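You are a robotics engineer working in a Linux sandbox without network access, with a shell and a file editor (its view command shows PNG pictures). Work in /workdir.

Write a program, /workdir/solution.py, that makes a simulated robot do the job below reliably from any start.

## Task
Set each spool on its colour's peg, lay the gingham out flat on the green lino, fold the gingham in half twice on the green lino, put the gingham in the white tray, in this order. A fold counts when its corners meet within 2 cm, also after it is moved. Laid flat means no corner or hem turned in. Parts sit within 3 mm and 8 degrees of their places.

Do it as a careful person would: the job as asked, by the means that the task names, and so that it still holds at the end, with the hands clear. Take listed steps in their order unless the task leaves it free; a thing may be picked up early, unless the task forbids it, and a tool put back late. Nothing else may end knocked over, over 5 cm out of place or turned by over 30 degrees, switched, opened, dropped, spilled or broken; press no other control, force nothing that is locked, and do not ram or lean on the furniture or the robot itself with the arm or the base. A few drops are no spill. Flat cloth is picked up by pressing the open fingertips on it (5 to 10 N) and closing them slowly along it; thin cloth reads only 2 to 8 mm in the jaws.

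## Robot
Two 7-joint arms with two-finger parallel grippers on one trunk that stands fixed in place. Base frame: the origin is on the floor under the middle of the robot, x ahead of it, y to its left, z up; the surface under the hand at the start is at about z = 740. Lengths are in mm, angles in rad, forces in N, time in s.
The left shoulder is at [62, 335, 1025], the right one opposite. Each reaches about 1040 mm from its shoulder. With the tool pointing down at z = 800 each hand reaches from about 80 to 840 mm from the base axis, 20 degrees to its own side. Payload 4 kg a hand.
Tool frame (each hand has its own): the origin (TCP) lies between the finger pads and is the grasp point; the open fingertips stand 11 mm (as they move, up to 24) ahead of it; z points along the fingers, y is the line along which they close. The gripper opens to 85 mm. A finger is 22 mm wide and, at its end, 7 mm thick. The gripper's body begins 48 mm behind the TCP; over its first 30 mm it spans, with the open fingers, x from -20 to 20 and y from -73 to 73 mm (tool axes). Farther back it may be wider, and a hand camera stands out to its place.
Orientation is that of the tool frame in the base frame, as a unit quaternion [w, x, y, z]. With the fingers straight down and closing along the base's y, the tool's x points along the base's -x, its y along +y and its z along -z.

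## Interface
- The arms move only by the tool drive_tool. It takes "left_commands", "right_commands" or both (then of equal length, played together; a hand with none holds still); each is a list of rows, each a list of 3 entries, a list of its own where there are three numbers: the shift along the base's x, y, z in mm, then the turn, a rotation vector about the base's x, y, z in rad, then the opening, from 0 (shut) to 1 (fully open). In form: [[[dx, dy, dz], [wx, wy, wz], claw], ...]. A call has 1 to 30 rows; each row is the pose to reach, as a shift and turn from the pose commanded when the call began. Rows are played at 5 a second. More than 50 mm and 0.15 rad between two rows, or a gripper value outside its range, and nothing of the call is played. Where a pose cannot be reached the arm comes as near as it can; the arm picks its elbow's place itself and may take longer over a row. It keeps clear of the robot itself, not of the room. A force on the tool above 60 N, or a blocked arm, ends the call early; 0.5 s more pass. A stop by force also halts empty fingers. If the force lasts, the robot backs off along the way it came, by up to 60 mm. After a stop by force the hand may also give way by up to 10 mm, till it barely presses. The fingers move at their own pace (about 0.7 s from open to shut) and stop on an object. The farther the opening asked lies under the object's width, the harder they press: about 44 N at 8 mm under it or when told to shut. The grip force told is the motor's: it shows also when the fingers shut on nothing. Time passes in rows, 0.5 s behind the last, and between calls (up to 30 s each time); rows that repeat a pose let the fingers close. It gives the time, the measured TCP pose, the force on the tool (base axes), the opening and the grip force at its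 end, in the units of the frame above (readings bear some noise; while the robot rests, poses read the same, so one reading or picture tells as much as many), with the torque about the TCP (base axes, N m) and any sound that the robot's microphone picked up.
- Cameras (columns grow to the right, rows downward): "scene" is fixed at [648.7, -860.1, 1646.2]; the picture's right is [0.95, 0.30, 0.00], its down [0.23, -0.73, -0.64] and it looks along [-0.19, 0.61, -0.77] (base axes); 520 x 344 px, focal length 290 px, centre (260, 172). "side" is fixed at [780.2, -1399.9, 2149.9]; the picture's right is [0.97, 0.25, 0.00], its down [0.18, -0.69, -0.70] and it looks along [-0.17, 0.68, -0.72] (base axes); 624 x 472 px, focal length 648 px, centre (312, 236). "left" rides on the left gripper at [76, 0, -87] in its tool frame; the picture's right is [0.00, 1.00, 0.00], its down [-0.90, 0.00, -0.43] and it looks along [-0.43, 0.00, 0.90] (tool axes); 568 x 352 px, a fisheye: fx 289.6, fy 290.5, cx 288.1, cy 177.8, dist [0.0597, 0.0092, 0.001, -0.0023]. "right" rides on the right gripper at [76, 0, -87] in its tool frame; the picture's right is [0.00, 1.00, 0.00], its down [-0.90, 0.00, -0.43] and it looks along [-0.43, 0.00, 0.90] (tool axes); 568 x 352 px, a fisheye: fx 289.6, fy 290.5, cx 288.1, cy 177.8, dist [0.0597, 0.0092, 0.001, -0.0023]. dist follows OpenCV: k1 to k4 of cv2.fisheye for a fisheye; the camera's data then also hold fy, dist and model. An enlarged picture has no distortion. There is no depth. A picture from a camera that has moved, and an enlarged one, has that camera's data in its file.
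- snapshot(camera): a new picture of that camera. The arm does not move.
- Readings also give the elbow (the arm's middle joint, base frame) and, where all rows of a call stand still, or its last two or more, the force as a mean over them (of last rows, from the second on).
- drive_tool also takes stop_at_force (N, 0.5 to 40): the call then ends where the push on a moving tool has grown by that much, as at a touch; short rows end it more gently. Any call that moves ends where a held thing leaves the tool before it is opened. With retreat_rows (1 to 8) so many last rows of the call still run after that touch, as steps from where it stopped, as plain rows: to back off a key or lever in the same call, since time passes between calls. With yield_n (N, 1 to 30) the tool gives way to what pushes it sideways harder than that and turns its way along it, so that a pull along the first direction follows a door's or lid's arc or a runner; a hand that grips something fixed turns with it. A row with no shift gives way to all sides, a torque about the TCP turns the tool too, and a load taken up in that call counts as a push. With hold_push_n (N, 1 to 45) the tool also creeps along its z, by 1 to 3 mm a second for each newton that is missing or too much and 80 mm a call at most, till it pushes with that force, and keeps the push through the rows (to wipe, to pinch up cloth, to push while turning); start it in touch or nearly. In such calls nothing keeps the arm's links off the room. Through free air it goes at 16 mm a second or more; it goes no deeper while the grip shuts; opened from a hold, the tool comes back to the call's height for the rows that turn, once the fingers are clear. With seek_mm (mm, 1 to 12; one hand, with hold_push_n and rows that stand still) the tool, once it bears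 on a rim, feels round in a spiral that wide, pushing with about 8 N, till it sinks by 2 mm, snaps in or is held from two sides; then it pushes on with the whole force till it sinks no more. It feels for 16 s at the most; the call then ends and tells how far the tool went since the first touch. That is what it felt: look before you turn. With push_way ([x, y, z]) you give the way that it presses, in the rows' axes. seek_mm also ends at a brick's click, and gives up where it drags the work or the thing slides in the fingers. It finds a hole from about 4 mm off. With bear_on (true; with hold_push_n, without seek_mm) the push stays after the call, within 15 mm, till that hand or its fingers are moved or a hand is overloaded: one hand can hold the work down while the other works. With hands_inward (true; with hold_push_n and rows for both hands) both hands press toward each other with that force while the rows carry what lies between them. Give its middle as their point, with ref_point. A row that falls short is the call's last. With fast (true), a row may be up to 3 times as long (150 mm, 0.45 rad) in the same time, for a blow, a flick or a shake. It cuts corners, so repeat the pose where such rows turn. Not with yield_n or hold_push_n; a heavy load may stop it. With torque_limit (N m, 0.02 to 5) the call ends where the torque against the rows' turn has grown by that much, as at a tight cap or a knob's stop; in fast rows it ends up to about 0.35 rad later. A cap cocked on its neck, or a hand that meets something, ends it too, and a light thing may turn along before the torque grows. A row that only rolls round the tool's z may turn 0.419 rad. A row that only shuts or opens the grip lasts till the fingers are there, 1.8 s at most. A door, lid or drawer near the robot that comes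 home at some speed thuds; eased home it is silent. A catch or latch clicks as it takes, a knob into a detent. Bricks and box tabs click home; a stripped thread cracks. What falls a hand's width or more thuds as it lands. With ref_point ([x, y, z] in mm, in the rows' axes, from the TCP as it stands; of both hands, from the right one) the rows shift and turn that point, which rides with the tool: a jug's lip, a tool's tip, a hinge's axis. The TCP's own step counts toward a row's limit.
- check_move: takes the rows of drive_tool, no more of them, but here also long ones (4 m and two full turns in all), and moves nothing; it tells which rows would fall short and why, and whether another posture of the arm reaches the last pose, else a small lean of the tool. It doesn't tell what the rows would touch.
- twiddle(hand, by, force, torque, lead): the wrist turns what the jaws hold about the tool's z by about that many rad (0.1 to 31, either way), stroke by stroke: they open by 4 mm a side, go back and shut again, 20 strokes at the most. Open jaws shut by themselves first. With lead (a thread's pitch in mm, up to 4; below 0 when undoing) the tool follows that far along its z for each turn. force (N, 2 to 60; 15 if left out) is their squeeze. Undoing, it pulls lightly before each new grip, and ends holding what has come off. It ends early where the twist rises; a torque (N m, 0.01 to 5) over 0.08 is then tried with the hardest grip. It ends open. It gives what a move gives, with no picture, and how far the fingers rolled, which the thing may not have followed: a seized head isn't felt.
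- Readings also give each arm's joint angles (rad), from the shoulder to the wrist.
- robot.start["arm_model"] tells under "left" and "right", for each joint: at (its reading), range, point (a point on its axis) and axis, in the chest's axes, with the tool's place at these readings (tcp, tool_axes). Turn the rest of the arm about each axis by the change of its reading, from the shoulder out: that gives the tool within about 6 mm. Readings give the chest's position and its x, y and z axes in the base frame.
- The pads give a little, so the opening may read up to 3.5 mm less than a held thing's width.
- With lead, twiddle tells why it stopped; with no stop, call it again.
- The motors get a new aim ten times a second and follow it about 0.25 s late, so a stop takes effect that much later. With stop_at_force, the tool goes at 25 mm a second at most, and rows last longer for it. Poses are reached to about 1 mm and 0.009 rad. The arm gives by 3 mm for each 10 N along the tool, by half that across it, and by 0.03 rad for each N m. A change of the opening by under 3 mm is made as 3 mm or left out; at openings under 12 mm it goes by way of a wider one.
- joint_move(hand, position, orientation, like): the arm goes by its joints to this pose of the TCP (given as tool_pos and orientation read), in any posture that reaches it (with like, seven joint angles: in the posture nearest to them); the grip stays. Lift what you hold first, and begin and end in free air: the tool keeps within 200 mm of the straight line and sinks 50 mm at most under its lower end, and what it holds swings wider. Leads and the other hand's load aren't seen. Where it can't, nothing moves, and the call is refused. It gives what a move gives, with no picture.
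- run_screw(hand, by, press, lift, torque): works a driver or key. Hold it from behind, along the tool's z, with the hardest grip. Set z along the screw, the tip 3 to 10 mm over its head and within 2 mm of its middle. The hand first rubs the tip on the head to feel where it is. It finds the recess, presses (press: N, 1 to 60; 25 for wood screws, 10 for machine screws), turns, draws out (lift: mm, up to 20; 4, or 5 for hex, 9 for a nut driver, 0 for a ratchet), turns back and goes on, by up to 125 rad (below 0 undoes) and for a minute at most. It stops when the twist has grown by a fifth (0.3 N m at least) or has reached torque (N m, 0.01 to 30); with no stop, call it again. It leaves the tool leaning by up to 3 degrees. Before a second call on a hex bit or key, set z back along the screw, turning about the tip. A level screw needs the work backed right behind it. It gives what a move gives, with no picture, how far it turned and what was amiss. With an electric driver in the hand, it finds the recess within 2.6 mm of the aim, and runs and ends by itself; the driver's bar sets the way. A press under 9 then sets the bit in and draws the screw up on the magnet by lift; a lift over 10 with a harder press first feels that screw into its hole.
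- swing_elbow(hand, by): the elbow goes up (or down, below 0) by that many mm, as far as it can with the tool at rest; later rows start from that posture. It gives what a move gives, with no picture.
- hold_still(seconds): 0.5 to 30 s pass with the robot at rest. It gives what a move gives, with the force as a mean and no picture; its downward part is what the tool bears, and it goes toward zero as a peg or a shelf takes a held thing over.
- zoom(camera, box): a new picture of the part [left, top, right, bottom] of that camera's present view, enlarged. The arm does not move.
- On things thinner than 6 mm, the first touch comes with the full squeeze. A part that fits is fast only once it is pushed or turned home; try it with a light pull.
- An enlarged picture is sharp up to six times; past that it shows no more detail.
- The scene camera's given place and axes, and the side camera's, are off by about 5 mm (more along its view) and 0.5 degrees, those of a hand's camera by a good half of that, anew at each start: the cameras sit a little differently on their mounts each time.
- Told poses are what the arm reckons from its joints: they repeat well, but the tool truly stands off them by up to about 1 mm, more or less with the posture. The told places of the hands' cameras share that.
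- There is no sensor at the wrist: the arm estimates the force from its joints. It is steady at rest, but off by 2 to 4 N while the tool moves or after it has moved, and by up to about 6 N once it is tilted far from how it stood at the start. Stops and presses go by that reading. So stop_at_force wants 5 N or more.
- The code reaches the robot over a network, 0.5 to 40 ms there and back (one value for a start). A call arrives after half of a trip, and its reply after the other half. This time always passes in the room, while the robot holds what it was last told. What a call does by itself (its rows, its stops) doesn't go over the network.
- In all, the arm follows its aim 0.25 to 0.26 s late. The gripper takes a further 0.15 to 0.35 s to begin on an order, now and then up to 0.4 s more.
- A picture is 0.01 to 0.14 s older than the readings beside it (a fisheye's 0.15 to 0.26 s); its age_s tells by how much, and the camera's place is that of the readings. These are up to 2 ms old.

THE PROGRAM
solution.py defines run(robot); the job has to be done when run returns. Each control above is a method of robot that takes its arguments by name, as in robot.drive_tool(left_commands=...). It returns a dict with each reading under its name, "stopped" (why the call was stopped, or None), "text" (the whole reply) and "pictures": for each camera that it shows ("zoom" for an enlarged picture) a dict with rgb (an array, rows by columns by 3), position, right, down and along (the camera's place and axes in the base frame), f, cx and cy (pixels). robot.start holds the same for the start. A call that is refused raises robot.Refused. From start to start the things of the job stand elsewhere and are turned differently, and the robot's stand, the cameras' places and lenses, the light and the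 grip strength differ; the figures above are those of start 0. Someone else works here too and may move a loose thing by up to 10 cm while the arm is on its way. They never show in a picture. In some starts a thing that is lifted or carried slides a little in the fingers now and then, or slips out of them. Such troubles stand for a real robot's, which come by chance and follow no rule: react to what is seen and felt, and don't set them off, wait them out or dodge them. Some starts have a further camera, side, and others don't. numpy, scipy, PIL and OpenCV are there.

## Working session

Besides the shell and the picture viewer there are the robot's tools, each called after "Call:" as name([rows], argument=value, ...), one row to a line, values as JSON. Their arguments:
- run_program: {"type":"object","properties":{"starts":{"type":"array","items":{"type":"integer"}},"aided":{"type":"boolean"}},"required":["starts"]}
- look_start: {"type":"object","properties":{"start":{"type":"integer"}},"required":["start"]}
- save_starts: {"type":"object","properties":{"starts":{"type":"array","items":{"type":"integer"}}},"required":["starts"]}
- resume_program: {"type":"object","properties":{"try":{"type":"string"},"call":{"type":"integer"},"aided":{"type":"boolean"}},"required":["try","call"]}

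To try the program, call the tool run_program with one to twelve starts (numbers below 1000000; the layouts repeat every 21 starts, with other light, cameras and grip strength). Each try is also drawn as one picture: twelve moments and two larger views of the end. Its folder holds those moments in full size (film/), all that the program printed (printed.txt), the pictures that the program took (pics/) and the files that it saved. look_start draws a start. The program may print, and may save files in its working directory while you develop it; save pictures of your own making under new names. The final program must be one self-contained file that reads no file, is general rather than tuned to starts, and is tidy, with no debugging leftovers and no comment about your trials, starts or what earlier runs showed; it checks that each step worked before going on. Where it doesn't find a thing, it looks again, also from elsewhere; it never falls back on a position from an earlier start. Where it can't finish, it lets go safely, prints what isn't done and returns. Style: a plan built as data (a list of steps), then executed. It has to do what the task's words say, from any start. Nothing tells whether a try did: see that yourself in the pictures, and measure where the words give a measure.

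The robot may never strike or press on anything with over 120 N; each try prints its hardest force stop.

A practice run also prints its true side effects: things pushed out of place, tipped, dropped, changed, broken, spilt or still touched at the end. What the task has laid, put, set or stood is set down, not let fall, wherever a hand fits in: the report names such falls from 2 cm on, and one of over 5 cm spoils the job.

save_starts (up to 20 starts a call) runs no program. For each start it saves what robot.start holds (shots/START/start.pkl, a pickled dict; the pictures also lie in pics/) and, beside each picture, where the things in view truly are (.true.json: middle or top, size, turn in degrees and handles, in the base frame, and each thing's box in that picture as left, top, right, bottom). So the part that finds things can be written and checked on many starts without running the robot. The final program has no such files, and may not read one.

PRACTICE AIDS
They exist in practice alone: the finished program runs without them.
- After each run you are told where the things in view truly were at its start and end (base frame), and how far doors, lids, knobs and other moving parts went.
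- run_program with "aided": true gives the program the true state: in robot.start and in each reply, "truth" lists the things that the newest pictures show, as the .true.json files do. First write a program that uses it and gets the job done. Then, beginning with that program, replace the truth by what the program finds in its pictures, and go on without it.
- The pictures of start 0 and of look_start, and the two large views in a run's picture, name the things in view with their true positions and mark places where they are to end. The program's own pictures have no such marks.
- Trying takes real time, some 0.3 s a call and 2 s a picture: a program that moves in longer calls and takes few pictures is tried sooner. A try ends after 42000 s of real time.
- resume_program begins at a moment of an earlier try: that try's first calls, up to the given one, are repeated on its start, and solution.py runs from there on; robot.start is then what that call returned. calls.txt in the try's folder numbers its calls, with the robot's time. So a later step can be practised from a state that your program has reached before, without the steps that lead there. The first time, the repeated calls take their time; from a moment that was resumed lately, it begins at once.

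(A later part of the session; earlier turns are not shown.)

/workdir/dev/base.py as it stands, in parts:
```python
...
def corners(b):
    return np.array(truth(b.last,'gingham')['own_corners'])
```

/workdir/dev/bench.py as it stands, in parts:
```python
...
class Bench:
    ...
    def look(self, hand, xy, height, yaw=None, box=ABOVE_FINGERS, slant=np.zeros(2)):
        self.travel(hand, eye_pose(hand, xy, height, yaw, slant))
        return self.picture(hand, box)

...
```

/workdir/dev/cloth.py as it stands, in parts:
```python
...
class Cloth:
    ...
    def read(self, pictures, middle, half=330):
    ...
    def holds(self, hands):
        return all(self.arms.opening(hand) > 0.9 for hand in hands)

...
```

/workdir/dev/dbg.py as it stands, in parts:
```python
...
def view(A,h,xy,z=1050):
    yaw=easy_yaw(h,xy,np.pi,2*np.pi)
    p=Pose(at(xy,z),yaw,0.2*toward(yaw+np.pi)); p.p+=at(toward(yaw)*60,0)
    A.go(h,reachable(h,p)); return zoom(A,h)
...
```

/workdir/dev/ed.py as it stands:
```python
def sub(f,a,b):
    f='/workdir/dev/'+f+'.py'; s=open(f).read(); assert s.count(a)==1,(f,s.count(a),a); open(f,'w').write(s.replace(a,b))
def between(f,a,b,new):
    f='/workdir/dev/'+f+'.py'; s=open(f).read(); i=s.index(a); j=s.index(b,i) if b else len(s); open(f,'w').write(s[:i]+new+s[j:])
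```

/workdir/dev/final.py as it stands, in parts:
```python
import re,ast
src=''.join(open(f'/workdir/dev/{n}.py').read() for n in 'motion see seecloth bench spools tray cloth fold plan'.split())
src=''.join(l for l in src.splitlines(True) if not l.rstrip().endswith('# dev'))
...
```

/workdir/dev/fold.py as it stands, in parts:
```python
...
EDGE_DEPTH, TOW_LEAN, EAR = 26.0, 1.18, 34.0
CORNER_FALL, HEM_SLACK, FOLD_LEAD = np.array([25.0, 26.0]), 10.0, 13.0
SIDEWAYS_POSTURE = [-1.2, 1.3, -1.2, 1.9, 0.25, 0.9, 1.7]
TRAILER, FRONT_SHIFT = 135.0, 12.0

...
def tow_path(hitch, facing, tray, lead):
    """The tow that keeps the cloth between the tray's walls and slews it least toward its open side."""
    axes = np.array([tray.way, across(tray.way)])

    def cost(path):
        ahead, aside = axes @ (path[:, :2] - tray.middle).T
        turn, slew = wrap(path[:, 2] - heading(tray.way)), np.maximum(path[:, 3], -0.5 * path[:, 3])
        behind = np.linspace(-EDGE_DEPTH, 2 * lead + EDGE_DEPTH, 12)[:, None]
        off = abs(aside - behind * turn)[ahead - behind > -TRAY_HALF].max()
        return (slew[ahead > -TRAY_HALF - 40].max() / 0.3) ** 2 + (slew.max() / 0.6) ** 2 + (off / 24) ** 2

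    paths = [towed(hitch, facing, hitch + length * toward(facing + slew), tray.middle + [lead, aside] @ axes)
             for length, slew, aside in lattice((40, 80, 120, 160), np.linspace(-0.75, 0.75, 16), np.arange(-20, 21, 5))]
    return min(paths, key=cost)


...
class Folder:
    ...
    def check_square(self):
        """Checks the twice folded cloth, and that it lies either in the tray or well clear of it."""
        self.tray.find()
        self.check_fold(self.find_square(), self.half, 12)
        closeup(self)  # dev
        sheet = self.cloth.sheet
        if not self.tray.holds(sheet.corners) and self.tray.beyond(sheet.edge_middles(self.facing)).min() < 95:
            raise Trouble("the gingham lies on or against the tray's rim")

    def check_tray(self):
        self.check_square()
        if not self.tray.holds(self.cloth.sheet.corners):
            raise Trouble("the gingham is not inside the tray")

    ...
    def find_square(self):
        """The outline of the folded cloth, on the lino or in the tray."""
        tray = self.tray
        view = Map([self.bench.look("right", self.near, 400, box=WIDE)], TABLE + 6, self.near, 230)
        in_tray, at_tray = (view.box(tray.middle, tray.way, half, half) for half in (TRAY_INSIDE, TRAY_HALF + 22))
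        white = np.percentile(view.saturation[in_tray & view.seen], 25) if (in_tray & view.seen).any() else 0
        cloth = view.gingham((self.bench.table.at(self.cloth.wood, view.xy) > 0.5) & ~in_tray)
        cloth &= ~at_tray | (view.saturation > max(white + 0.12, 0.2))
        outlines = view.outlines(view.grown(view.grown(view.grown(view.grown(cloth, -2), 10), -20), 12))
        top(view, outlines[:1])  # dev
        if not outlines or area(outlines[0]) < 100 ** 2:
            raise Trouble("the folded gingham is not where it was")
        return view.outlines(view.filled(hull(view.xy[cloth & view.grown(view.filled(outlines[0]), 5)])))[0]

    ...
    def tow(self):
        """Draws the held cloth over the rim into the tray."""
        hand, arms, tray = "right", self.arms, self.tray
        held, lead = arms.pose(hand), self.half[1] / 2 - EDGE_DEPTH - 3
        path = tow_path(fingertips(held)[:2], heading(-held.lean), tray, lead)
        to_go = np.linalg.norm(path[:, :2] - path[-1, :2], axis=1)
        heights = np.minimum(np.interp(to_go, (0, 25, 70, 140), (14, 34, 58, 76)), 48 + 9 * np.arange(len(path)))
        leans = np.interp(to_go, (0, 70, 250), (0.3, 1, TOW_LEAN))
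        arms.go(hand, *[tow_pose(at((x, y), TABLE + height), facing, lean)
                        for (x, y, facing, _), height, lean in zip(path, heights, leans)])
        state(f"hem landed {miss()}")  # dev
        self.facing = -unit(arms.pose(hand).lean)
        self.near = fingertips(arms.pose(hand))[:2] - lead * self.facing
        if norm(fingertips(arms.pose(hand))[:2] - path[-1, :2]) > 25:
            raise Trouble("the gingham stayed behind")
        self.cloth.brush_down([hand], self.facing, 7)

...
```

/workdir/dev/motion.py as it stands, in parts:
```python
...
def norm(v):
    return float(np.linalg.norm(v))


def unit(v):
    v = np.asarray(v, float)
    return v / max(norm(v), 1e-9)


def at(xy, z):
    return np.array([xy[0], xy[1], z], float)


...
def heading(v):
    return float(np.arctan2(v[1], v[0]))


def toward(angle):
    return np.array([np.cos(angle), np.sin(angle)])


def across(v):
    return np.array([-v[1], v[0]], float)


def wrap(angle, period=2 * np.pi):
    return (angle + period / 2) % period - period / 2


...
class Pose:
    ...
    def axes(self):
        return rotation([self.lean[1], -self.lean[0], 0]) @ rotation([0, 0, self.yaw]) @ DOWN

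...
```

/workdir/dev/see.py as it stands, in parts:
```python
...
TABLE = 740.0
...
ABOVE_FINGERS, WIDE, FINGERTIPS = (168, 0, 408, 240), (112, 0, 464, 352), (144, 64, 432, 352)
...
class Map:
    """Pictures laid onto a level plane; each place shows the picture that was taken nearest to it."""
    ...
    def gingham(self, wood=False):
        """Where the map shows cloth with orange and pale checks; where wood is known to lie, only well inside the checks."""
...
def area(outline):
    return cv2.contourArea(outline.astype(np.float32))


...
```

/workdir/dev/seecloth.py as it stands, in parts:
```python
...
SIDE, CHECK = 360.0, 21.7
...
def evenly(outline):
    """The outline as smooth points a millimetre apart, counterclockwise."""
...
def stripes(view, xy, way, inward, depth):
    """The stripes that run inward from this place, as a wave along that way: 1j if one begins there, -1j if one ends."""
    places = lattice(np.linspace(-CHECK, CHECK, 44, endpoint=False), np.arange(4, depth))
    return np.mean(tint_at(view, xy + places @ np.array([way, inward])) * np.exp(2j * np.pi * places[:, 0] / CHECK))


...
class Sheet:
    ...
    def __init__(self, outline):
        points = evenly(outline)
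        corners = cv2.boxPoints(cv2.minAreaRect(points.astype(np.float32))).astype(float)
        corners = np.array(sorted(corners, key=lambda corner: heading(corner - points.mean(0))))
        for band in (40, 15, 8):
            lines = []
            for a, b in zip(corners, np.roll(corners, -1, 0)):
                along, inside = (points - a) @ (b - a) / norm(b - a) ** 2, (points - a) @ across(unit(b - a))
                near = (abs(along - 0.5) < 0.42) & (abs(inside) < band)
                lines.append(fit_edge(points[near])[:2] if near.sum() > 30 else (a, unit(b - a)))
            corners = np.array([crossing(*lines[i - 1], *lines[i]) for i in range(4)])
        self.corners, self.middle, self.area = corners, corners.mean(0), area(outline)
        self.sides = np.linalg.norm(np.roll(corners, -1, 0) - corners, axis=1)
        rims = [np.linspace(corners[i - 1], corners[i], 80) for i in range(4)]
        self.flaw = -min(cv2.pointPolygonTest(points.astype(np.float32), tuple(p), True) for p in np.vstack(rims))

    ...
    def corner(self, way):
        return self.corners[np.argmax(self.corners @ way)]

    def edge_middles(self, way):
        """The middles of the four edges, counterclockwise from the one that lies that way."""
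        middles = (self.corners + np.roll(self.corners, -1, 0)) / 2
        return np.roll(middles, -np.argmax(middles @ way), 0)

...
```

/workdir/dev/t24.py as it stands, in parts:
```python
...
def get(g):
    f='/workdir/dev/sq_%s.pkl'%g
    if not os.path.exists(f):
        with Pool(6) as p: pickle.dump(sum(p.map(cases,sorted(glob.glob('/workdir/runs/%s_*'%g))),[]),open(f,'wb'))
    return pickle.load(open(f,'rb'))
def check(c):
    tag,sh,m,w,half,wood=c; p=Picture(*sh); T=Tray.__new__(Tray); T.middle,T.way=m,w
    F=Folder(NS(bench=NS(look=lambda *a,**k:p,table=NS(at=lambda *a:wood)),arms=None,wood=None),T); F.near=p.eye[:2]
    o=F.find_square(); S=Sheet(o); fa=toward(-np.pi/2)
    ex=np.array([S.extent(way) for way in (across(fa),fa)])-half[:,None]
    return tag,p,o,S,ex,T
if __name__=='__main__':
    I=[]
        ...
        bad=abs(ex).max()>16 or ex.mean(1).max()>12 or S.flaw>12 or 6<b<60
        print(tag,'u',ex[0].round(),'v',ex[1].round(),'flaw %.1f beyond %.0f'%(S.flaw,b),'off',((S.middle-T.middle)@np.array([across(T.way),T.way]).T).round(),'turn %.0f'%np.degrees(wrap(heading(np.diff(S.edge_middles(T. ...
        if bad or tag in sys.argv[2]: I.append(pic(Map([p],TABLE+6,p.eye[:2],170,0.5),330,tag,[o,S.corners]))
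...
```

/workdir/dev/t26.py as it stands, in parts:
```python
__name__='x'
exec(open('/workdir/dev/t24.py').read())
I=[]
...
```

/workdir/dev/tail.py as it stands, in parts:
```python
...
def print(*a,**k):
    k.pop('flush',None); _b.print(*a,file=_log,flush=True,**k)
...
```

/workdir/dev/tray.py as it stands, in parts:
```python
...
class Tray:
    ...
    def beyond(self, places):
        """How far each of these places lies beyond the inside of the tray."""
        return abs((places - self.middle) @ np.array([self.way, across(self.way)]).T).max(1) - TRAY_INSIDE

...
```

View /workdir/view/m.png

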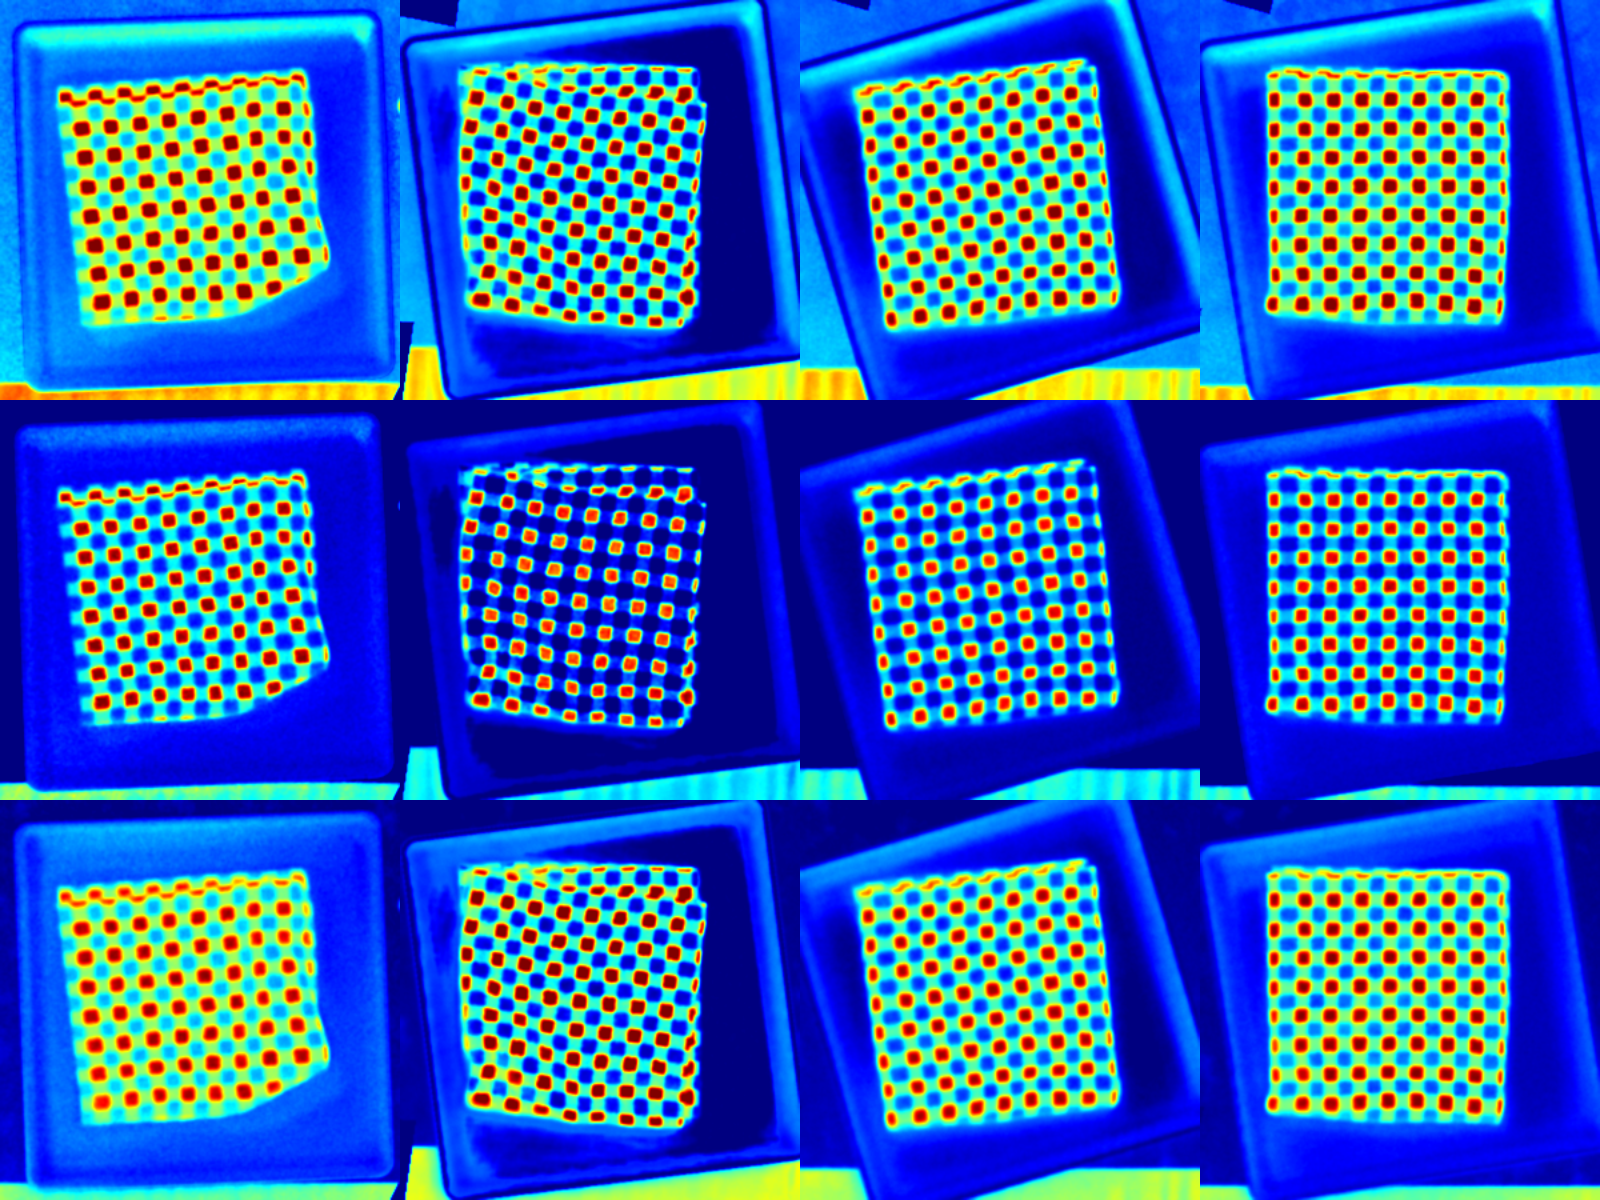

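```bash
cd /workdir && python3 - <<'E'
exec(open('dev/ed.py').read())
sub('fold','''        white = np.percentile(view.saturation[in_tray & view.seen], 25) if (in_tray & view.seen).any() else 0
        cloth = view.gingham((self.bench.table.at(self.cloth.wood, view.xy) > 0.5) & ~in_tray)
        cloth &= ~at_tray | (view.saturation > max(white + 0.12, 0.2))
''','''        cloth = view.gingham((self.bench.table.at(self.cloth.wood, view.xy) > 0.5) & ~in_tray)
        orange = (view.rgb[..., 0] - view.rgb[..., 2]) * cloth
        cloth &= ~at_tray | (orange > 0.38 * np.percentile(orange, 99))
''')
sub('fold','''        view = Map([self.bench.look("right", self.near, 400, box=WIDE)], TABLE + 6, self.near, 230)''','''        self.cloth.view = view = Map([self.bench.look("right", self.near, 400, box=WIDE)], TABLE + 6, self.near, 230)''')
s=open('dev/t24.py').read()
s=s.replace("    return tag,p,o,S,ex,T\n","""    view=F.cloth.view; S.sl=[]
    K=S.corner(across(fa)-fa)
    for a in (S.corner(-across(fa)-fa),S.corner(across(fa)+fa)):
        al=unit(K-a); inw=across(al)*np.sign(across(al)@(S.middle-a))
        for dep in (45,):
            w=[stripes(view,a+t*al+dep*inw,inw,al,4+CHECK) for t in np.linspace(8,norm(K-a)-40,10)]
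            S.sl.append(np.unwrap(np.angle(w))*CHECK/2/np.pi)
    S.half=half
    return tag,p,o,S,ex,T
""").replace(",'BAD'*int(bad))",",'slant',*['%.0f'%(q[-1]-q[0]) for q in S.sl],'half',S.half.round(),'BAD'*int(bad))")
s=s.replace("""'off',((S.middle-T.middle)@np.array([across(T.way),T.way]).T).round(),'turn %.0f'%np.degrees(wrap(heading(np.diff(S.edge_middles(T.way)[::2],axis=0)[0])-heading(T.way),np.pi/2)),'tray %.0f'%(np.degrees(heading(T.way))+90),""","")
open('dev/t24.py','w').write(s)
E
python3 dev/t24.py 245,246 247:939,250:456,254:507,236:1006,255:450,258:387,260:568,261:358,261:596,266:398,258:576,264:450,252:457
```

```text
232:372 u [-2.  3.] v [0. 1.] flaw 8.3 beyond -18 slant -5 -2 half [187. 178.] 
236:707 u [0. 3.] v [  8. -10.] flaw 18.0 beyond -18 slant -4 0 half [188. 179.] BAD
236:1006 u [0. 4.] v [11. 10.] flaw 5.2 beyond -21 slant 3 -9 half [179. 188.] 
239:345 u [-0.  2.] v [ 7. -2.] flaw 7.6 beyond -20 slant 3 -2 half [179. 188.] 
242:450 u [-0.  7.] v [6. 4.] flaw 11.4 beyond -18 slant -8 1 half [178. 186.] 
243:392 u [2. 9.] v [ 3. -1.] flaw 7.7 beyond -18 slant -5 2 half [178. 189.] 
244:403 u [0. 4.] v [-0.  1.] flaw 10.3 beyond -24 slant -1 1 half [189. 179.] 
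245:430 u [-4.  5.] v [ 5. -7.] flaw 21.0 beyond -20 slant -9 5 half [188. 179.] BAD
245:728 u [1. 7.] v [4. 2.] flaw 7.5 beyond -21 slant -4 2 half [178. 187.] 
246:1156 u [-1.  5.] v [0. 2.] flaw 8.2 beyond -17 slant 8 -4 half [189. 179.] 
247:939 u [6. 3.] v [-2. 16.] flaw 9.5 beyond -22 slant 14 -11 half [186. 179.] 
250:456 u [2. 8.] v [-4. 14.] flaw 9.6 beyond -16 slant 12 -7 half [177. 189.] 
251:512 u [2. 3.] v [1. 3.] flaw 7.0 beyond -14 slant -2 -2 half [187. 179.] 
252:457 u [-2.  6.] v [ 6. -2.] flaw 9.2 beyond -11 slant -10 3 half [178. 189.] 
254:507 u [-5.  8.] v [-3. 10.] flaw 11.4 beyond -11 slant 16 -14 half [178. 190.] 
255:450 u [ 1. 12.] v [3. 4.] flaw 12.7 beyond -16 slant -5 5 half [188. 179.] BAD
255:667 u [2. 9.] v [2. 3.] flaw 9.9 beyond -27 slant -5 4 half [179. 188.] 
258:387 u [-0.  6.] v [ 7. -2.] flaw 12.0 beyond -15 slant 3 -0 half [189. 178.] 
258:576 u [ 3. 13.] v [0. 1.] flaw 7.9 beyond -17 slant -1 6 half [180. 188.] 
259:395 u [-1.  6.] v [1. 2.] flaw 8.3 beyond -8 slant -6 3 half [189. 178.] 
260:568 u [-1.  4.] v [-2. -1.] flaw 6.5 beyond -14 slant -1 -3 half [179. 190.] 
261:358 u [1. 3.] v [0. 3.] flaw 5.2 beyond -9 slant -3 1 half [179. 187.] 
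261:596 u [ 0. 12.] v [-2.  3.] flaw 8.7 beyond 7 slant 7 1 half [189. 179.] BAD
262:464 u [1. 6.] v [-1.  5.] flaw 6.7 beyond -6 slant -1 -4 half [188. 179.] 
264:450 u [-1. 10.] v [5. 0.] flaw 8.7 beyond -8 slant -0 -4 half [179. 189.] 
266:398 u [1. 5.] v [-13.   1.] flaw 8.6 beyond -2 slant 1 -3 half [178. 189.] 
270:520 u [-1.  8.] v [4. 3.] flaw 10.1 beyond -6 slant -7 4 half [180. 188.] 
```

View /workdir/view/m.png

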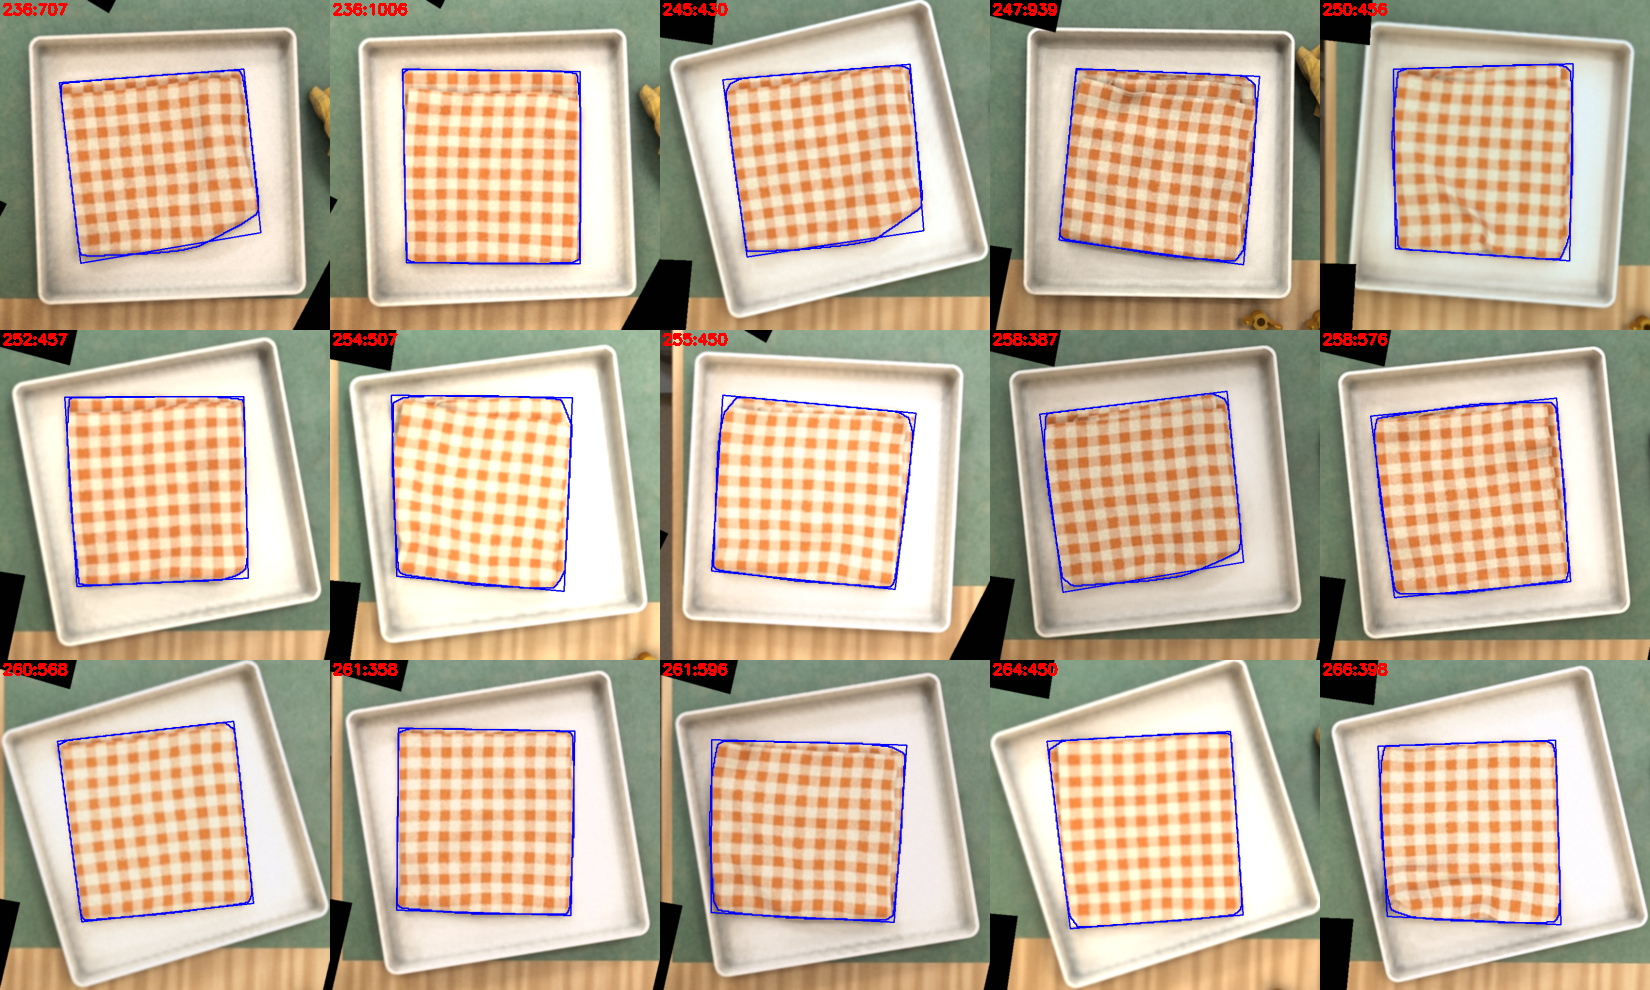

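```bash
cd /workdir && python3 dev/t24.py 245,246 none x | awk '{for(i=1;i<=NF;i++) if($i=="beyond" && $(i+1)>60) print}' | sed 's/beyond.*slant/sl/; s/half \[[^]]*\]//' ; grep -h "FOLD u" runs/2[34][0-9]_*/log.txt | sed 's/^\[[^]]*\] //; s/ l\[.*//; s/ r\[.*//' | cut -c1-110 | tail -70; grep -n "def miss" -A6 dev/*.py | head -12
```

```text
232:343 u [7. 5.] v [4. 4.] flaw 4.8 sl 4 -3  
236:677 u [9. 3.] v [2. 6.] flaw 7.3 sl 8 -6  
236:976 u [9. 7.] v [8. 3.] flaw 5.8 sl 3 -5  
239:315 u [6. 4.] v [4. 4.] flaw 5.0 sl 4 -3  
242:421 u [9. 3.] v [8. 5.] flaw 5.5 sl -2 -2  
243:362 u [6. 3.] v [4. 3.] flaw 5.1 sl 2 -1  
244:373 u [8. 4.] v [5. 1.] flaw 4.7 sl 1 -3  
245:400 u [8. 2.] v [4. 3.] flaw 4.4 sl -2 -3  
245:665 u [10.  3.] v [6. 3.] flaw 5.2 sl 2 -4  
245:699 u [4. 8.] v [6. 4.] flaw 6.5 sl -3 1  
246:1126 u [6. 6.] v [1. 4.] flaw 5.0 sl 6 -2  
247:909 u [10.  9.] v [1. 3.] flaw 8.4 sl 12 -7  
250:426 u [8. 6.] v [3. 4.] flaw 5.8 sl 4 -3  
251:483 u [6. 4.] v [3. 4.] flaw 5.5 sl 1 -3  
252:427 u [7. 5.] v [6. 2.] flaw 5.3 sl -1 -0  
254:477 u [1. 8.] v [4. 5.] flaw 10.3 sl 6 -6  
255:420 u [9. 4.] v [2. 1.] flaw 5.5 sl 2 -0  
255:637 u [8. 5.] v [2. 4.] flaw 5.7 sl 1 -0  
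256:382 u [8. 3.] v [4. 2.] flaw 5.8 sl 3 -8  
256:400 u [8. 3.] v [2. 3.] flaw 6.1 sl 4 -7  
256:418 u [7. 4.] v [1. 4.] flaw 5.9 sl 5 -7  
256:436 u [8. 3.] v [2. 4.] flaw 6.5 sl 4 -7  
256:454 u [8. 3.] v [2. 4.] flaw 6.3 sl 4 -7  
256:472 u [8. 3.] v [2. 4.] flaw 6.2 sl 4 -7  
256:490 u [8. 3.] v [2. 4.] flaw 6.2 sl 4 -7  
256:508 u [8. 3.] v [1. 4.] flaw 6.4 sl 5 -7  
258:357 u [8. 2.] v [4. 2.] flaw 5.7 sl 2 -3  
258:547 u [8. 4.] v [3. 0.] flaw 6.8 sl 3 1  
259:366 u [6. 1.] v [4. 2.] flaw 4.7 sl -1 -1  
260:538 u [ 4. 14.] v [5. 2.] flaw 9.7 sl 7 -4  
261:328 u [6. 4.] v [6. 3.] flaw 4.9 sl 1 -4  
261:566 u [10.  3.] v [5. 1.] flaw 7.7 sl 4 -1  
262:435 u [8. 4.] v [4. 3.] flaw 5.0 sl 3 -4  
264:420 u [ 7. 12.] v [14.  2.] flaw 9.8 sl 1 -3  
266:368 u [7. 5.] v [5. 2.] flaw 8.1 sl 3 -4  
270:491 u [7. 3.] v [5. 4.] flaw 4.8 sl -1 0  
FOLD u [5.8 3.7] v [-6.3  9.4] flaw 8.2 miss [4, 10, 352, 355, 359, 362] [[531, 129, 742], [532, -230, 741], [
FOLD u [11.8  4.4] v [10.9  8.5] flaw 6.8 miss [5, 7, 8, 8, 10, 13]
FOLD u [4.4 6. ] v [6.  1.7] flaw 8.6 miss [6, 9, 9, 12, 15, 20] [[524, -337, 745], [527, -330, 749], [518, -3
FOLD u [0.7 4.3] v [3.1 9.3] flaw 8.3 miss [9, 22, 363, 365, 377, 378] [[518, -282, 762], [520, -296, 745], [5
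FOLD u [8.5 9. ] v [6.7 6.1] flaw 5.9 miss [9, 11, 13, 34, 43, 45]
FOLD u [ 4.8 16.8] v [6.1 3.7] flaw 12.7 miss [11, 16, 20, 24, 40, 41] [[448, -380, 749], [469, -369, 755], [4
FOLD u [4.6 3.1] v [0.9 6.5] flaw 6.2 miss [3, 6, 353, 355, 358, 360] [[533, 126, 742], [535, -232, 742], [533
FOLD u [8.7 5. ] v [4.4 4.8] flaw 5.1 miss [5, 8, 10, 10, 12, 14]
FOLD u [31.1 10.1] v [6.6 5.5] flaw 9.7 miss [5, 8, 9, 9, 10, 13] [[517, -318, 748], [505, -322, 749], [512, -
FOLD u [2.7 4.5] v [-4.2  6.3] flaw 6.9 miss [5, 7, 353, 355, 359, 361] [[555, 171, 742], [552, -184, 744], [5
FOLD u [8.5 4.5] v [8.2 0.9] flaw 6.6 miss [5, 6, 6, 8, 9, 10]
FOLD u [1.3 6. ] v [2.8 2.7] flaw 6.7 miss [3, 5, 5, 8, 8, 9] [[522, -318, 746], [515, -317, 749], [515, -316,
FOLD u [0.5 5.1] v [2.7 6.9] flaw 13.6 miss [2, 6, 374, 375, 379, 380] [[521, 183, 742], [519, 182, 741], [522
FOLD u [2.8 3.3] v [2.6 4.8] flaw 5.4 miss [7, 8, 354, 355, 358, 359] [[531, 217, 741], [530, -142, 741], [535
FOLD u [10.7  3. ] v [1.8 8.7] flaw 7.3 miss [2, 4, 8, 9, 11, 13]
FOLD u [3.2 2.3] v [9.5 9.9] flaw 6.8 miss [2, 3, 17, 17, 19, 19] [[455, -264, 745], [454, -247, 747], [453, -
FOLD u [0.6 2.7] v [3.  7.4] flaw 8.1 miss [4, 8, 369, 370, 377, 378] [[522, -234, 742], [518, -235, 741], [52
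FOLD u [6.9 5.9] v [3.6 3.9] flaw 7.4 miss [7, 8, 11, 14, 14, 14]
FOLD u [ 5.2 14.3] v [ 2.5 31.6] flaw 11.7 miss [2, 4, 11, 12, 13, 14] [[537, -311, 752], [539, -312, 753], [5
FOLD u [5.8 0.4] v [-1.3  7.1] flaw 7.6 miss [5, 8, 352, 353, 359, 360] [[532, -338, 741], [528, 21, 741], [53
FOLD u [8.2 4.5] v [5.9 6. ] flaw 6.0 miss [4, 4, 8, 8, 8, 10]
FOLD u [6.5 9. ] v [9.5 2.6] flaw 9.4 miss [4, 4, 8, 9, 9, 11] [[488, -414, 752], [490, -412, 745], [494, -412
FOLD u [3.7 2.3] v [2.4 5.6] flaw 6.7 miss [4, 7, 352, 354, 357, 359] [[530, -338, 741], [528, 21, 743], [533,
FOLD u [9.  3.9] v [6.1 4.9] flaw 5.9 miss [5, 6, 9, 11, 12, 15]
FOLD u [ 1.7 14.6] v [8.3 7.5] flaw 13.9 miss [3, 8, 14, 15, 18, 20] [[485, -419, 756], [493, -416, 745], [496
FOLD u [1.5 3.1] v [0.5 7.1] flaw 4.2 miss [4, 8, 375, 376, 377, 378] [[521, 38, 741], [523, 39, 744], [524, -
FOLD u [6.8 2.4] v [3.6 4.9] flaw 4.7 miss [4, 5, 5, 5, 8, 8]
FOLD u [2.4 6.9] v [5.5 3.5] flaw 6.1 miss [4, 6, 9, 9, 9, 10] [[530, -402, 745], [532, -402, 748], [522, -402
FOLD u [3.7 2.5] v [0.1 3.7] flaw 4.6 miss [5, 19, 347, 349, 354, 356] [[534, 132, 758], [545, -222, 745], [54
FOLD u [ 6.  12.4] v [5.2 4.4] flaw 6.9 miss [6, 8, 12, 16, 16, 23]
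FOLD u [2.4 5.6] v [1.6 2.9] flaw 7.0 miss [6, 8, 9, 15, 17, 19] [[487, -304, 761], [483, -307, 764], [492, -3
FOLD u [3.6 2.2] v [3.9 9.2] flaw 8.2 miss [5, 5, 372, 374, 375, 377] [[524, -195, 744], [521, -192, 742], [51
FOLD u [10.3  2.5] v [7.1 5.6] flaw 5.4 miss [6, 7, 12, 13, 14, 16]
FOLD u [3.5 7.7] v [4.7 5. ] flaw 6.6 miss [4, 5, 6, 7, 9, 10] [[530, -286, 750], [533, -288, 750], [534, -284
FOLD u [4.8 4.1] v [-0.7  6.2] flaw 8.4 miss [5, 6, 374, 376, 378, 380] [[519, -296, 741], [524, -292, 742], [
FOLD u [6.4 4.2] v [2.7 3. ] flaw 5.6 miss [5, 5, 10, 11, 12, 12]
FOLD u [3.7 3.6] v [2.  2.1] flaw 7.0 miss [3, 5, 8, 9, 9, 9] [[493, -425, 752], [491, -426, 750], [496, -418,
FOLD u [5.3 2.4] v [-0.4  9.6] flaw 9.2 miss [6, 8, 352, 353, 357, 358] [[534, 122, 744], [535, -230, 743], [5
FOLD u [11.4  7.1] v [2.8 4. ] flaw 7.5 miss [6, 9, 14, 16, 16, 17]
FOLD u [5.5 2.4] v [3.  2.8] flaw 5.8 miss [3, 5, 8, 8, 9, 10] [[454, -350, 747], [451, -357, 749], [454, -357
FOLD u [3.8 1.9] v [3.5 3. ] flaw 5.0 miss [4, 5, 373, 376, 376, 379] [[521, -234, 741], [522, -231, 745], [52
FOLD u [6.9 4.3] v [5.1 4.1] flaw 5.2 miss [4, 9, 12, 15, 15, 18]
FOLD u [-1.8  2.1] v [7.  4.2] flaw 5.7 miss [1, 7, 10, 10, 15, 15] [[509, -308, 752], [504, -304, 749], [506,
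FOLD u [-1.   3.5] v [0.2 3.1] flaw 6.9 miss [4, 5, 374, 376, 377, 379] [[524, -275, 745], [521, -277, 742], [
FOLD u [4.  9.1] v [7.3 2.9] flaw 6.8 miss [3, 6, 7, 8, 10, 13]
FOLD u [1.5 4. ] v [7.2 4. ] flaw 6.9 miss [3, 4, 5, 5, 6, 8] [[526, -351, 751], [529, -355, 750], [525, -351,
FOLD u [4.7 4.3] v [-0.5  4. ] flaw 7.1 miss [4, 6, 354, 356, 358, 360] [[540, -236, 741], [549, 122, 741], [5
FOLD u [8.  7.6] v [4.9 3.9] flaw 7.0 miss [5, 5, 5, 8, 8, 11]
FOLD u [-0.7  7.2] v [ 4.1 -2.3] flaw 13.6 miss [5, 5, 7, 30, 30, 34] [[524, -315, 750], [493, -328, 745], [51
FOLD u [0.5 3.9] v [1.2 7.7] flaw 5.9 miss [10, 12, 368, 372, 375, 379] [[525, -240, 748], [519, -244, 741], [
FOLD u [7.7 3.8] v [3.2 4.5] flaw 5.5 miss [5, 9, 9, 10, 18, 18]
FOLD u [4.2 6.7] v [1.9 1.7] flaw 8.9 miss [3, 6, 7, 8, 12, 12] [[468, -307, 754], [470, -305, 756], [474, -30
FOLD u [1.  1.6] v [ 1.7 10.8] flaw 8.4 miss [5, 6, 371, 374, 377, 380] [[520, -169, 741], [522, -163, 742], [
FOLD u [6.6 5.9] v [10.4  7.1] flaw 6.0 miss [4, 6, 7, 8, 9, 9]
FOLD u [1.7 3.5] v [6.4 6.2] flaw 9.1 miss [3, 4, 5, 5, 6, 6] [[542, -268, 752], [539, -265, 752], [543, -263,
FOLD u [2.9 5. ] v [1.7 6.3] flaw 6.3 miss [3, 3, 373, 376, 376, 379] [[518, -190, 746], [519, -187, 747], [52
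FOLD u [8.3 7.7] v [3.7 3.8] flaw 7.0 miss [4, 4, 6, 8, 8, 9]
FOLD u [0.5 3.9] v [ 6.3 -5.3] flaw 17.8 miss [5, 6, 6, 26, 30, 31] [[481, -268, 748], [475, -267, 748], [478,
FOLD u [5.7 1.3] v [-0.8  4.6] flaw 4.8 miss [5, 7, 353, 354, 359, 361] [[552, -269, 743], [534, 85, 743], [53
FOLD u [ 9.  13.7] v [8.9 6.8] flaw 10.6 miss [3, 5, 7, 13, 17, 19]
FOLD u [ 0.8 10.2] v [5.3 9.5] flaw 8.6 miss [2, 7, 8, 11, 13, 14] [[491, -367, 746], [487, -374, 746], [486, 
dev/full.py:7:def miss():
dev/full.py-8-    if 'gingham' not in TRUTH: return ''
dev/full.py-9-    T=TC(); D=np.linalg.norm(T[:,None]-T[None],axis=-1); return np.round(np.sort(D[np.triu_indices(4,1)])).astype(int).tolist()
dev/full.py-10-def top(view,outlines=()):
dev/full.py-11-    im=np.ascontiguousarray(view.rgb[:,:,::-1].clip(0,255).astype(np.uint8))
dev/full.py-12-    for o in outlines: cv2.polylines(im,[np.round((o-view.origin)/view.grain).astype(np.int32)],True,(255,0,0),1)
dev/full.py-13-    cv2.imwrite(f"t{TRUTH.get('call',0):03d}.jpg",im[::-1])
--
dev/x.py:20:def miss():
dev/x.py-21-    T=TC(); D=np.linalg.norm(T[:,None]-T[None],axis=-1); return np.round(np.sort(D[np.triu_indices(4,1)])).astype(int).tolist()
```

```bash
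cd /workdir && for d in runs/246_*; do echo "== $d $(tail -1 $d/calls.txt)"; cut -c1-110 $d/printed.txt | uniq -c; done; cat dev/t25.py; cat dev/t23.py
```

```text
== runs/246_start252 469 833.8 s joint_move
      1 gingham: the fingers missed the cloth; looking again
      1 the job is done
== runs/246_start254 520 891.7 s joint_move
      1 spools: the fingers missed the spool; looking again
      1 could not make sure of the first fold: the corners do not meet
      1 the job is done
== runs/246_start255 679 1261.6 s joint_move
      4 gingham: the fingers missed the cloth; looking again
      1 could not make sure that it lies folded in the tray: the corners do not meet
      1 gingham: no second corner is free; looking again
      1 the job is done
== runs/246_start256 520 921.1 s joint_move
      1 spools: stopped in row 16 (left hand): the held thing left the tool; the commanded pose is now the measured on
      8 could not put the gingham in the tray: the cloth is not in the fingers
      1 not done: make sure of the second fold; put the gingham in the tray; make sure that it lies folded in the tray
== runs/246_start258 588 1089.8 s joint_move
      1 spools: the fingers missed the spool; looking again
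      1 could not make sure that it lies folded in the tray: the corners do not meet
      1 the job is done
== runs/246_start259 407 716.5 s joint_move
      1 spools: the fingers missed the spool; looking again
      1 the job is done
== runs/246_start260 667 1319.5 s joint_move
      1 gingham: no second corner is free; looking again
      1 could not make sure that it lies folded in the tray: the corners do not meet
      1 could not lay the gingham out flat: the gingham does not lie flat
      1 not done: lay the gingham out flat; fold the gingham in half; make sure of the first fold; fold it in half aga
== runs/246_start261 700 1314.2 s joint_move
      1 could not make sure that it lies folded in the tray: the corners do not meet
      1 gingham: no second corner is free; looking again
      1 could not make sure that it lies folded in the tray: the gingham lies on or against the tray's rim
      1 could not lay the gingham out flat: the gingham does not lie flat
      1 not done: lay the gingham out flat; fold the gingham in half; make sure of the first fold; fold it in half aga
== runs/246_start262 477 893.0 s joint_move
      1 spools: stopped in row 10 (left hand): the held thing left the tool; the commanded pose is now the measured on
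      1 the job is done
== runs/246_start264 463 841.6 s joint_move
      1 the job is done
== runs/246_start266 411 709.7 s joint_move
      1 the job is done
== runs/246_start270 532 948.9 s joint_move
      2 gingham: the fingers missed the cloth; looking again
      1 the job is done
__n=__name__; __name__='x'; exec(open('/workdir/dev/t24.py').read())
def old_cost(tray,lead,drift):
    axes = np.array([tray.way, across(tray.way)])
    def cost(path):
        ahead, aside = axes @ (path[:, :2] - tray.middle).T
        turn, slew = wrap(path[:, 2] - heading(tray.way)), np.maximum(path[:, 3], -0.5 * path[:, 3])
        behind = np.linspace(-EDGE_DEPTH, 2 * lead + EDGE_DEPTH, 12)[:, None]
        off = abs(aside - behind * turn - (behind - lead) * drift)[ahead - behind > -TRAY_HALF].max()
        return (slew[ahead > -TRAY_HALF - 40].max() / 0.3) ** 2 + (slew.max() / 0.6) ** 2 + (off / 24) ** 2
    return cost
for g,drift in (('245',.07),('246',0)):
    prev=None
    for c in get(g):
        tag,p,o,S,ex,T=check(c)
        if T.beyond(S.corners).max()>60: prev=S,ex; continue
        fa=toward(-np.pi/2); near,far=(prev[0].corner(fa+s*across(fa)) for s in (-1,1)); back=across(unit(far-near)); lead=c[4][1]/2-29
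        h=(near+far)/2+28*back; f=heading(-back); axes=np.array([T.way,across(T.way)])
        opts=lattice((40,80,120,160),np.linspace(-.75,.75,16),np.arange(-20,21,5)); cost=old_cost(T,lead,drift)
        o_,P=min(((o,towed(h,f,h+o[0]*toward(f+o[1]),T.middle+[lead,o[2]]@axes)) for o in opts),key=lambda a:cost(a[1]))
        E=S.edge_middles(T.way); act=np.degrees(heading(E[0]-E[2]))+90; fr=S.corner(T.way+across(T.way))-S.corner(T.way-across(T.way))
        side=across(unit(E[0]-E[2]))
        print(tag,'pre u',prev[1][0].round(),'v',prev[1][1].round(),'fl %.0f'%prev[0].flaw,'f0 %3.0f'%(np.degrees(f)+90),'plan',o_.round(2),'len',len(P),'head %3.0f act %3.0f front %3.0f tray %3.0f'%(np.degrees(P[-1,2])+90,act,np.degrees(heading(fr)),np.degrees(heading(T.way))+90),'hitch off %3.0f'%((P[-1,:2]-S.middle)@side))
exec(open('/workdir/dev/hr.py').read())
from multiprocessing import Pool
def one(r):
    R=Run(os.path.basename(r)); out=[]
    for n in R.inspects:
        v,o=R.inspect(n)
        if o is None: continue
        S=Sheet(o)
        if not S.is_open(): continue
        P=[R.pic(n-2,'left'),R.pic(n,'right')]; m=np.mean([p.eye[:2] for p in P],0); v,o=R.read(align(P,m),m,330); A=Sheet(o)
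        f=lambda S:('F ' if S.is_flat() else '  ')+' '.join('%d'%round(s) for s in S.sides)+' fl%4.1f sk%4.1f a%.3f'%(S.flaw,np.ptp(np.linalg.norm(S.corners[:2]-S.corners[2:],axis=1)),S.area/SIDE**2)
        out.append(f'{r[-3:]}:{n} {"F" if S.is_flat() else " "} sk{np.ptp(np.linalg.norm(S.corners[:2]-S.corners[2:],axis=1)):.0f} | {FIT[0]:.2f} {FIT[1]} {FIT[2]} | {f(A)}')
    return out
with Pool(6) as p:
    for o in p.map(one,sorted(glob.glob('/workdir/runs/'+sys.argv[1]))): print('\n'.join(o))
```

```bash
cd /workdir && python3 - <<'E'
exec(open('dev/ed.py').read())
sub('fold','TRAILER, FRONT_SHIFT = 135.0, 12.0','TRAILER, FRONT_SHIFT = 135.0, 8.0')
sub('fold','np.array([25.0, 26.0])','np.array([23.5, 26.0])')
sub('fold','(14, 34, 58, 76)','(14, 34, 57, 71)')
sub('fold','''    axes = np.array([tray.way, across(tray.way)])

    def cost(path):
        ahead, aside = axes @ (path[:, :2] - tray.middle).T''','''    axes = np.array([tray.way, across(tray.way)])
    middle = tray.middle + FRONT_SHIFT * axes[1]

    def cost(path):
        ahead, aside = axes @ (path[:, :2] - middle).T''')
sub('fold','tray.middle + [lead, aside] @ axes','middle + [lead, aside] @ axes')
sub('seecloth','''self.corners, self.middle, self.area = corners, corners.mean(0), area(outline)''','''self.outline, self.corners, self.middle, self.area = outline, corners, corners.mean(0), area(outline)''')
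s=open('dev/fold.py').read()
s=s.replace('holds(sheet.corners)','holds(sheet.outline)').replace('holds(self.cloth.sheet.corners)','holds(self.cloth.sheet.outline)')
open('dev/fold.py','w').write(s)
E
cat > dev/t27.py <<'E'
__name__='x'
exec(open('/workdir/dev/t24.py').read())
for g in sys.argv[1].split(','):
  for c in get(g):
    tag,p,o,S,ex,T=check(c)
    if T.beyond(o).max()>60: continue
    fa=toward(-np.pi/2); P=evenly(o).astype(np.float32)
    K={n:S.corner(a*across(fa)+b*fa) for n,a,b in (('nf',-1,1),('ff',1,1),('fb',1,-1),('nb',-1,-1))}
    d=lambda q:-cv2.pointPolygonTest(P,tuple(q),True)
    box=cv2.boxPoints(cv2.minAreaRect(P)); bf=box[np.argmax(box@(across(fa)+fa))]
    print(tag,'u %3.0f %3.0f v %3.0f %3.0f'%tuple(ex.ravel()),'corner flaws',*['%4.1f'%d(K[n]) for n in K],'para %4.1f'%d(K['nf']+K['fb']-K['nb']),'box %4.1f'%d(bf),'beyond %.0f'%T.beyond(o).max(),'area %.3f'%(S.area/S.half.prod()))
E
python3 dev/t27.py 245,246
```

```text
232:372 u  -2   3 v   0   1 corner flaws  8.3  6.0  4.9  4.9 para 10.4 box  6.3 beyond -21 area 0.998
236:707 u   0   3 v   8 -10 corner flaws  8.8 18.0  4.7  3.6 para 35.1 box 26.7 beyond -20 area 0.985
236:1006 u   0   4 v  11  10 corner flaws  3.5  4.7  5.2  3.7 para  8.5 box  4.9 beyond -22 area 1.066
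239:345 u  -0   2 v   7  -2 corner flaws  7.6  7.4  4.4  3.5 para 16.5 box 12.9 beyond -22 area 1.010
242:450 u  -0   7 v   6   4 corner flaws  3.9  4.5  2.8 11.4 para 11.0 box  4.3 beyond -18 area 1.037
243:392 u   2   9 v   3  -1 corner flaws  5.6  6.4  2.8  7.7 para 13.7 box  8.4 beyond -19 area 1.029
244:403 u   0   4 v  -0   1 corner flaws  9.7 10.3  4.8  5.6 para 10.9 box 12.1 beyond -25 area 1.003
245:430 u  -4   5 v   5  -7 corner flaws  6.5 21.0  5.1  8.6 para 36.1 box 28.3 beyond -21 area 0.979
245:728 u   1   7 v   4   2 corner flaws  7.2  6.5  3.8  7.5 para 12.3 box  8.4 beyond -21 area 1.031
246:1156 u  -1   5 v   0   2 corner flaws  8.2  4.7  6.7  3.7 para  8.9 box  7.7 beyond -19 area 1.009
247:939 u   6   3 v  -2  16 corner flaws  4.2  9.4  9.5  2.5 para -1.4 box  8.6 beyond -25 area 1.053
250:456 u   2   8 v  -4  14 corner flaws  4.2  9.6  7.6  6.6 para  8.4 box 11.4 beyond -18 area 1.046
251:512 u   2   3 v   1   3 corner flaws  7.0  4.7  4.2  3.3 para  4.3 box  5.6 beyond -16 area 1.020
252:457 u  -2   6 v   6  -2 corner flaws  4.2  9.2  4.3  5.9 para 20.3 box 12.1 beyond -13 area 1.015
254:507 u  -5   8 v  -3  10 corner flaws  5.6 10.7 11.4  7.9 para 15.8 box 11.5 beyond -13 area 1.013
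255:450 u   1  12 v   3   4 corner flaws  4.8  5.5  9.3 12.7 para 13.7 box  8.9 beyond -15 area 1.041
255:667 u   2   9 v   2   3 corner flaws  4.7  6.0  5.9  9.9 para 11.4 box  7.2 beyond -28 area 1.036
258:387 u  -0   6 v   7  -2 corner flaws 11.2 12.0  8.1  7.0 para 22.3 box 20.3 beyond -15 area 1.014
258:576 u   3  13 v   0   1 corner flaws  6.7  5.2  7.1  7.9 para 13.8 box  8.4 beyond -18 area 1.038
259:395 u  -1   6 v   1   2 corner flaws  4.1  5.8  5.0  8.3 para 11.8 box  7.7 beyond -11 area 1.015
260:568 u  -1   4 v  -2  -1 corner flaws  3.8  5.4  6.5  3.9 para  8.7 box  6.4 beyond -15 area 0.999
261:358 u   1   3 v   0   3 corner flaws  4.8  5.2  4.7  4.7 para  5.4 box  6.5 beyond -11 area 1.015
261:596 u   0  12 v  -2   3 corner flaws  7.9  6.3  8.7  8.3 para 13.7 box  9.8 beyond 2 area 1.026
262:464 u   1   6 v  -1   5 corner flaws  3.6  6.3  4.4  6.7 para  6.5 box  5.4 beyond -11 area 1.025
264:450 u  -1  10 v   5   0 corner flaws  7.2  6.1  3.4  8.7 para 17.5 box  7.6 beyond -11 area 1.033
266:398 u   1   5 v -13   1 corner flaws  8.6  7.3  5.8  7.0 para  5.9 box  6.0 beyond -7 area 0.974
270:520 u  -1   8 v   4   3 corner flaws  4.6  4.6  4.2 10.1 para 13.0 box  5.9 beyond -9 area 1.031
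```

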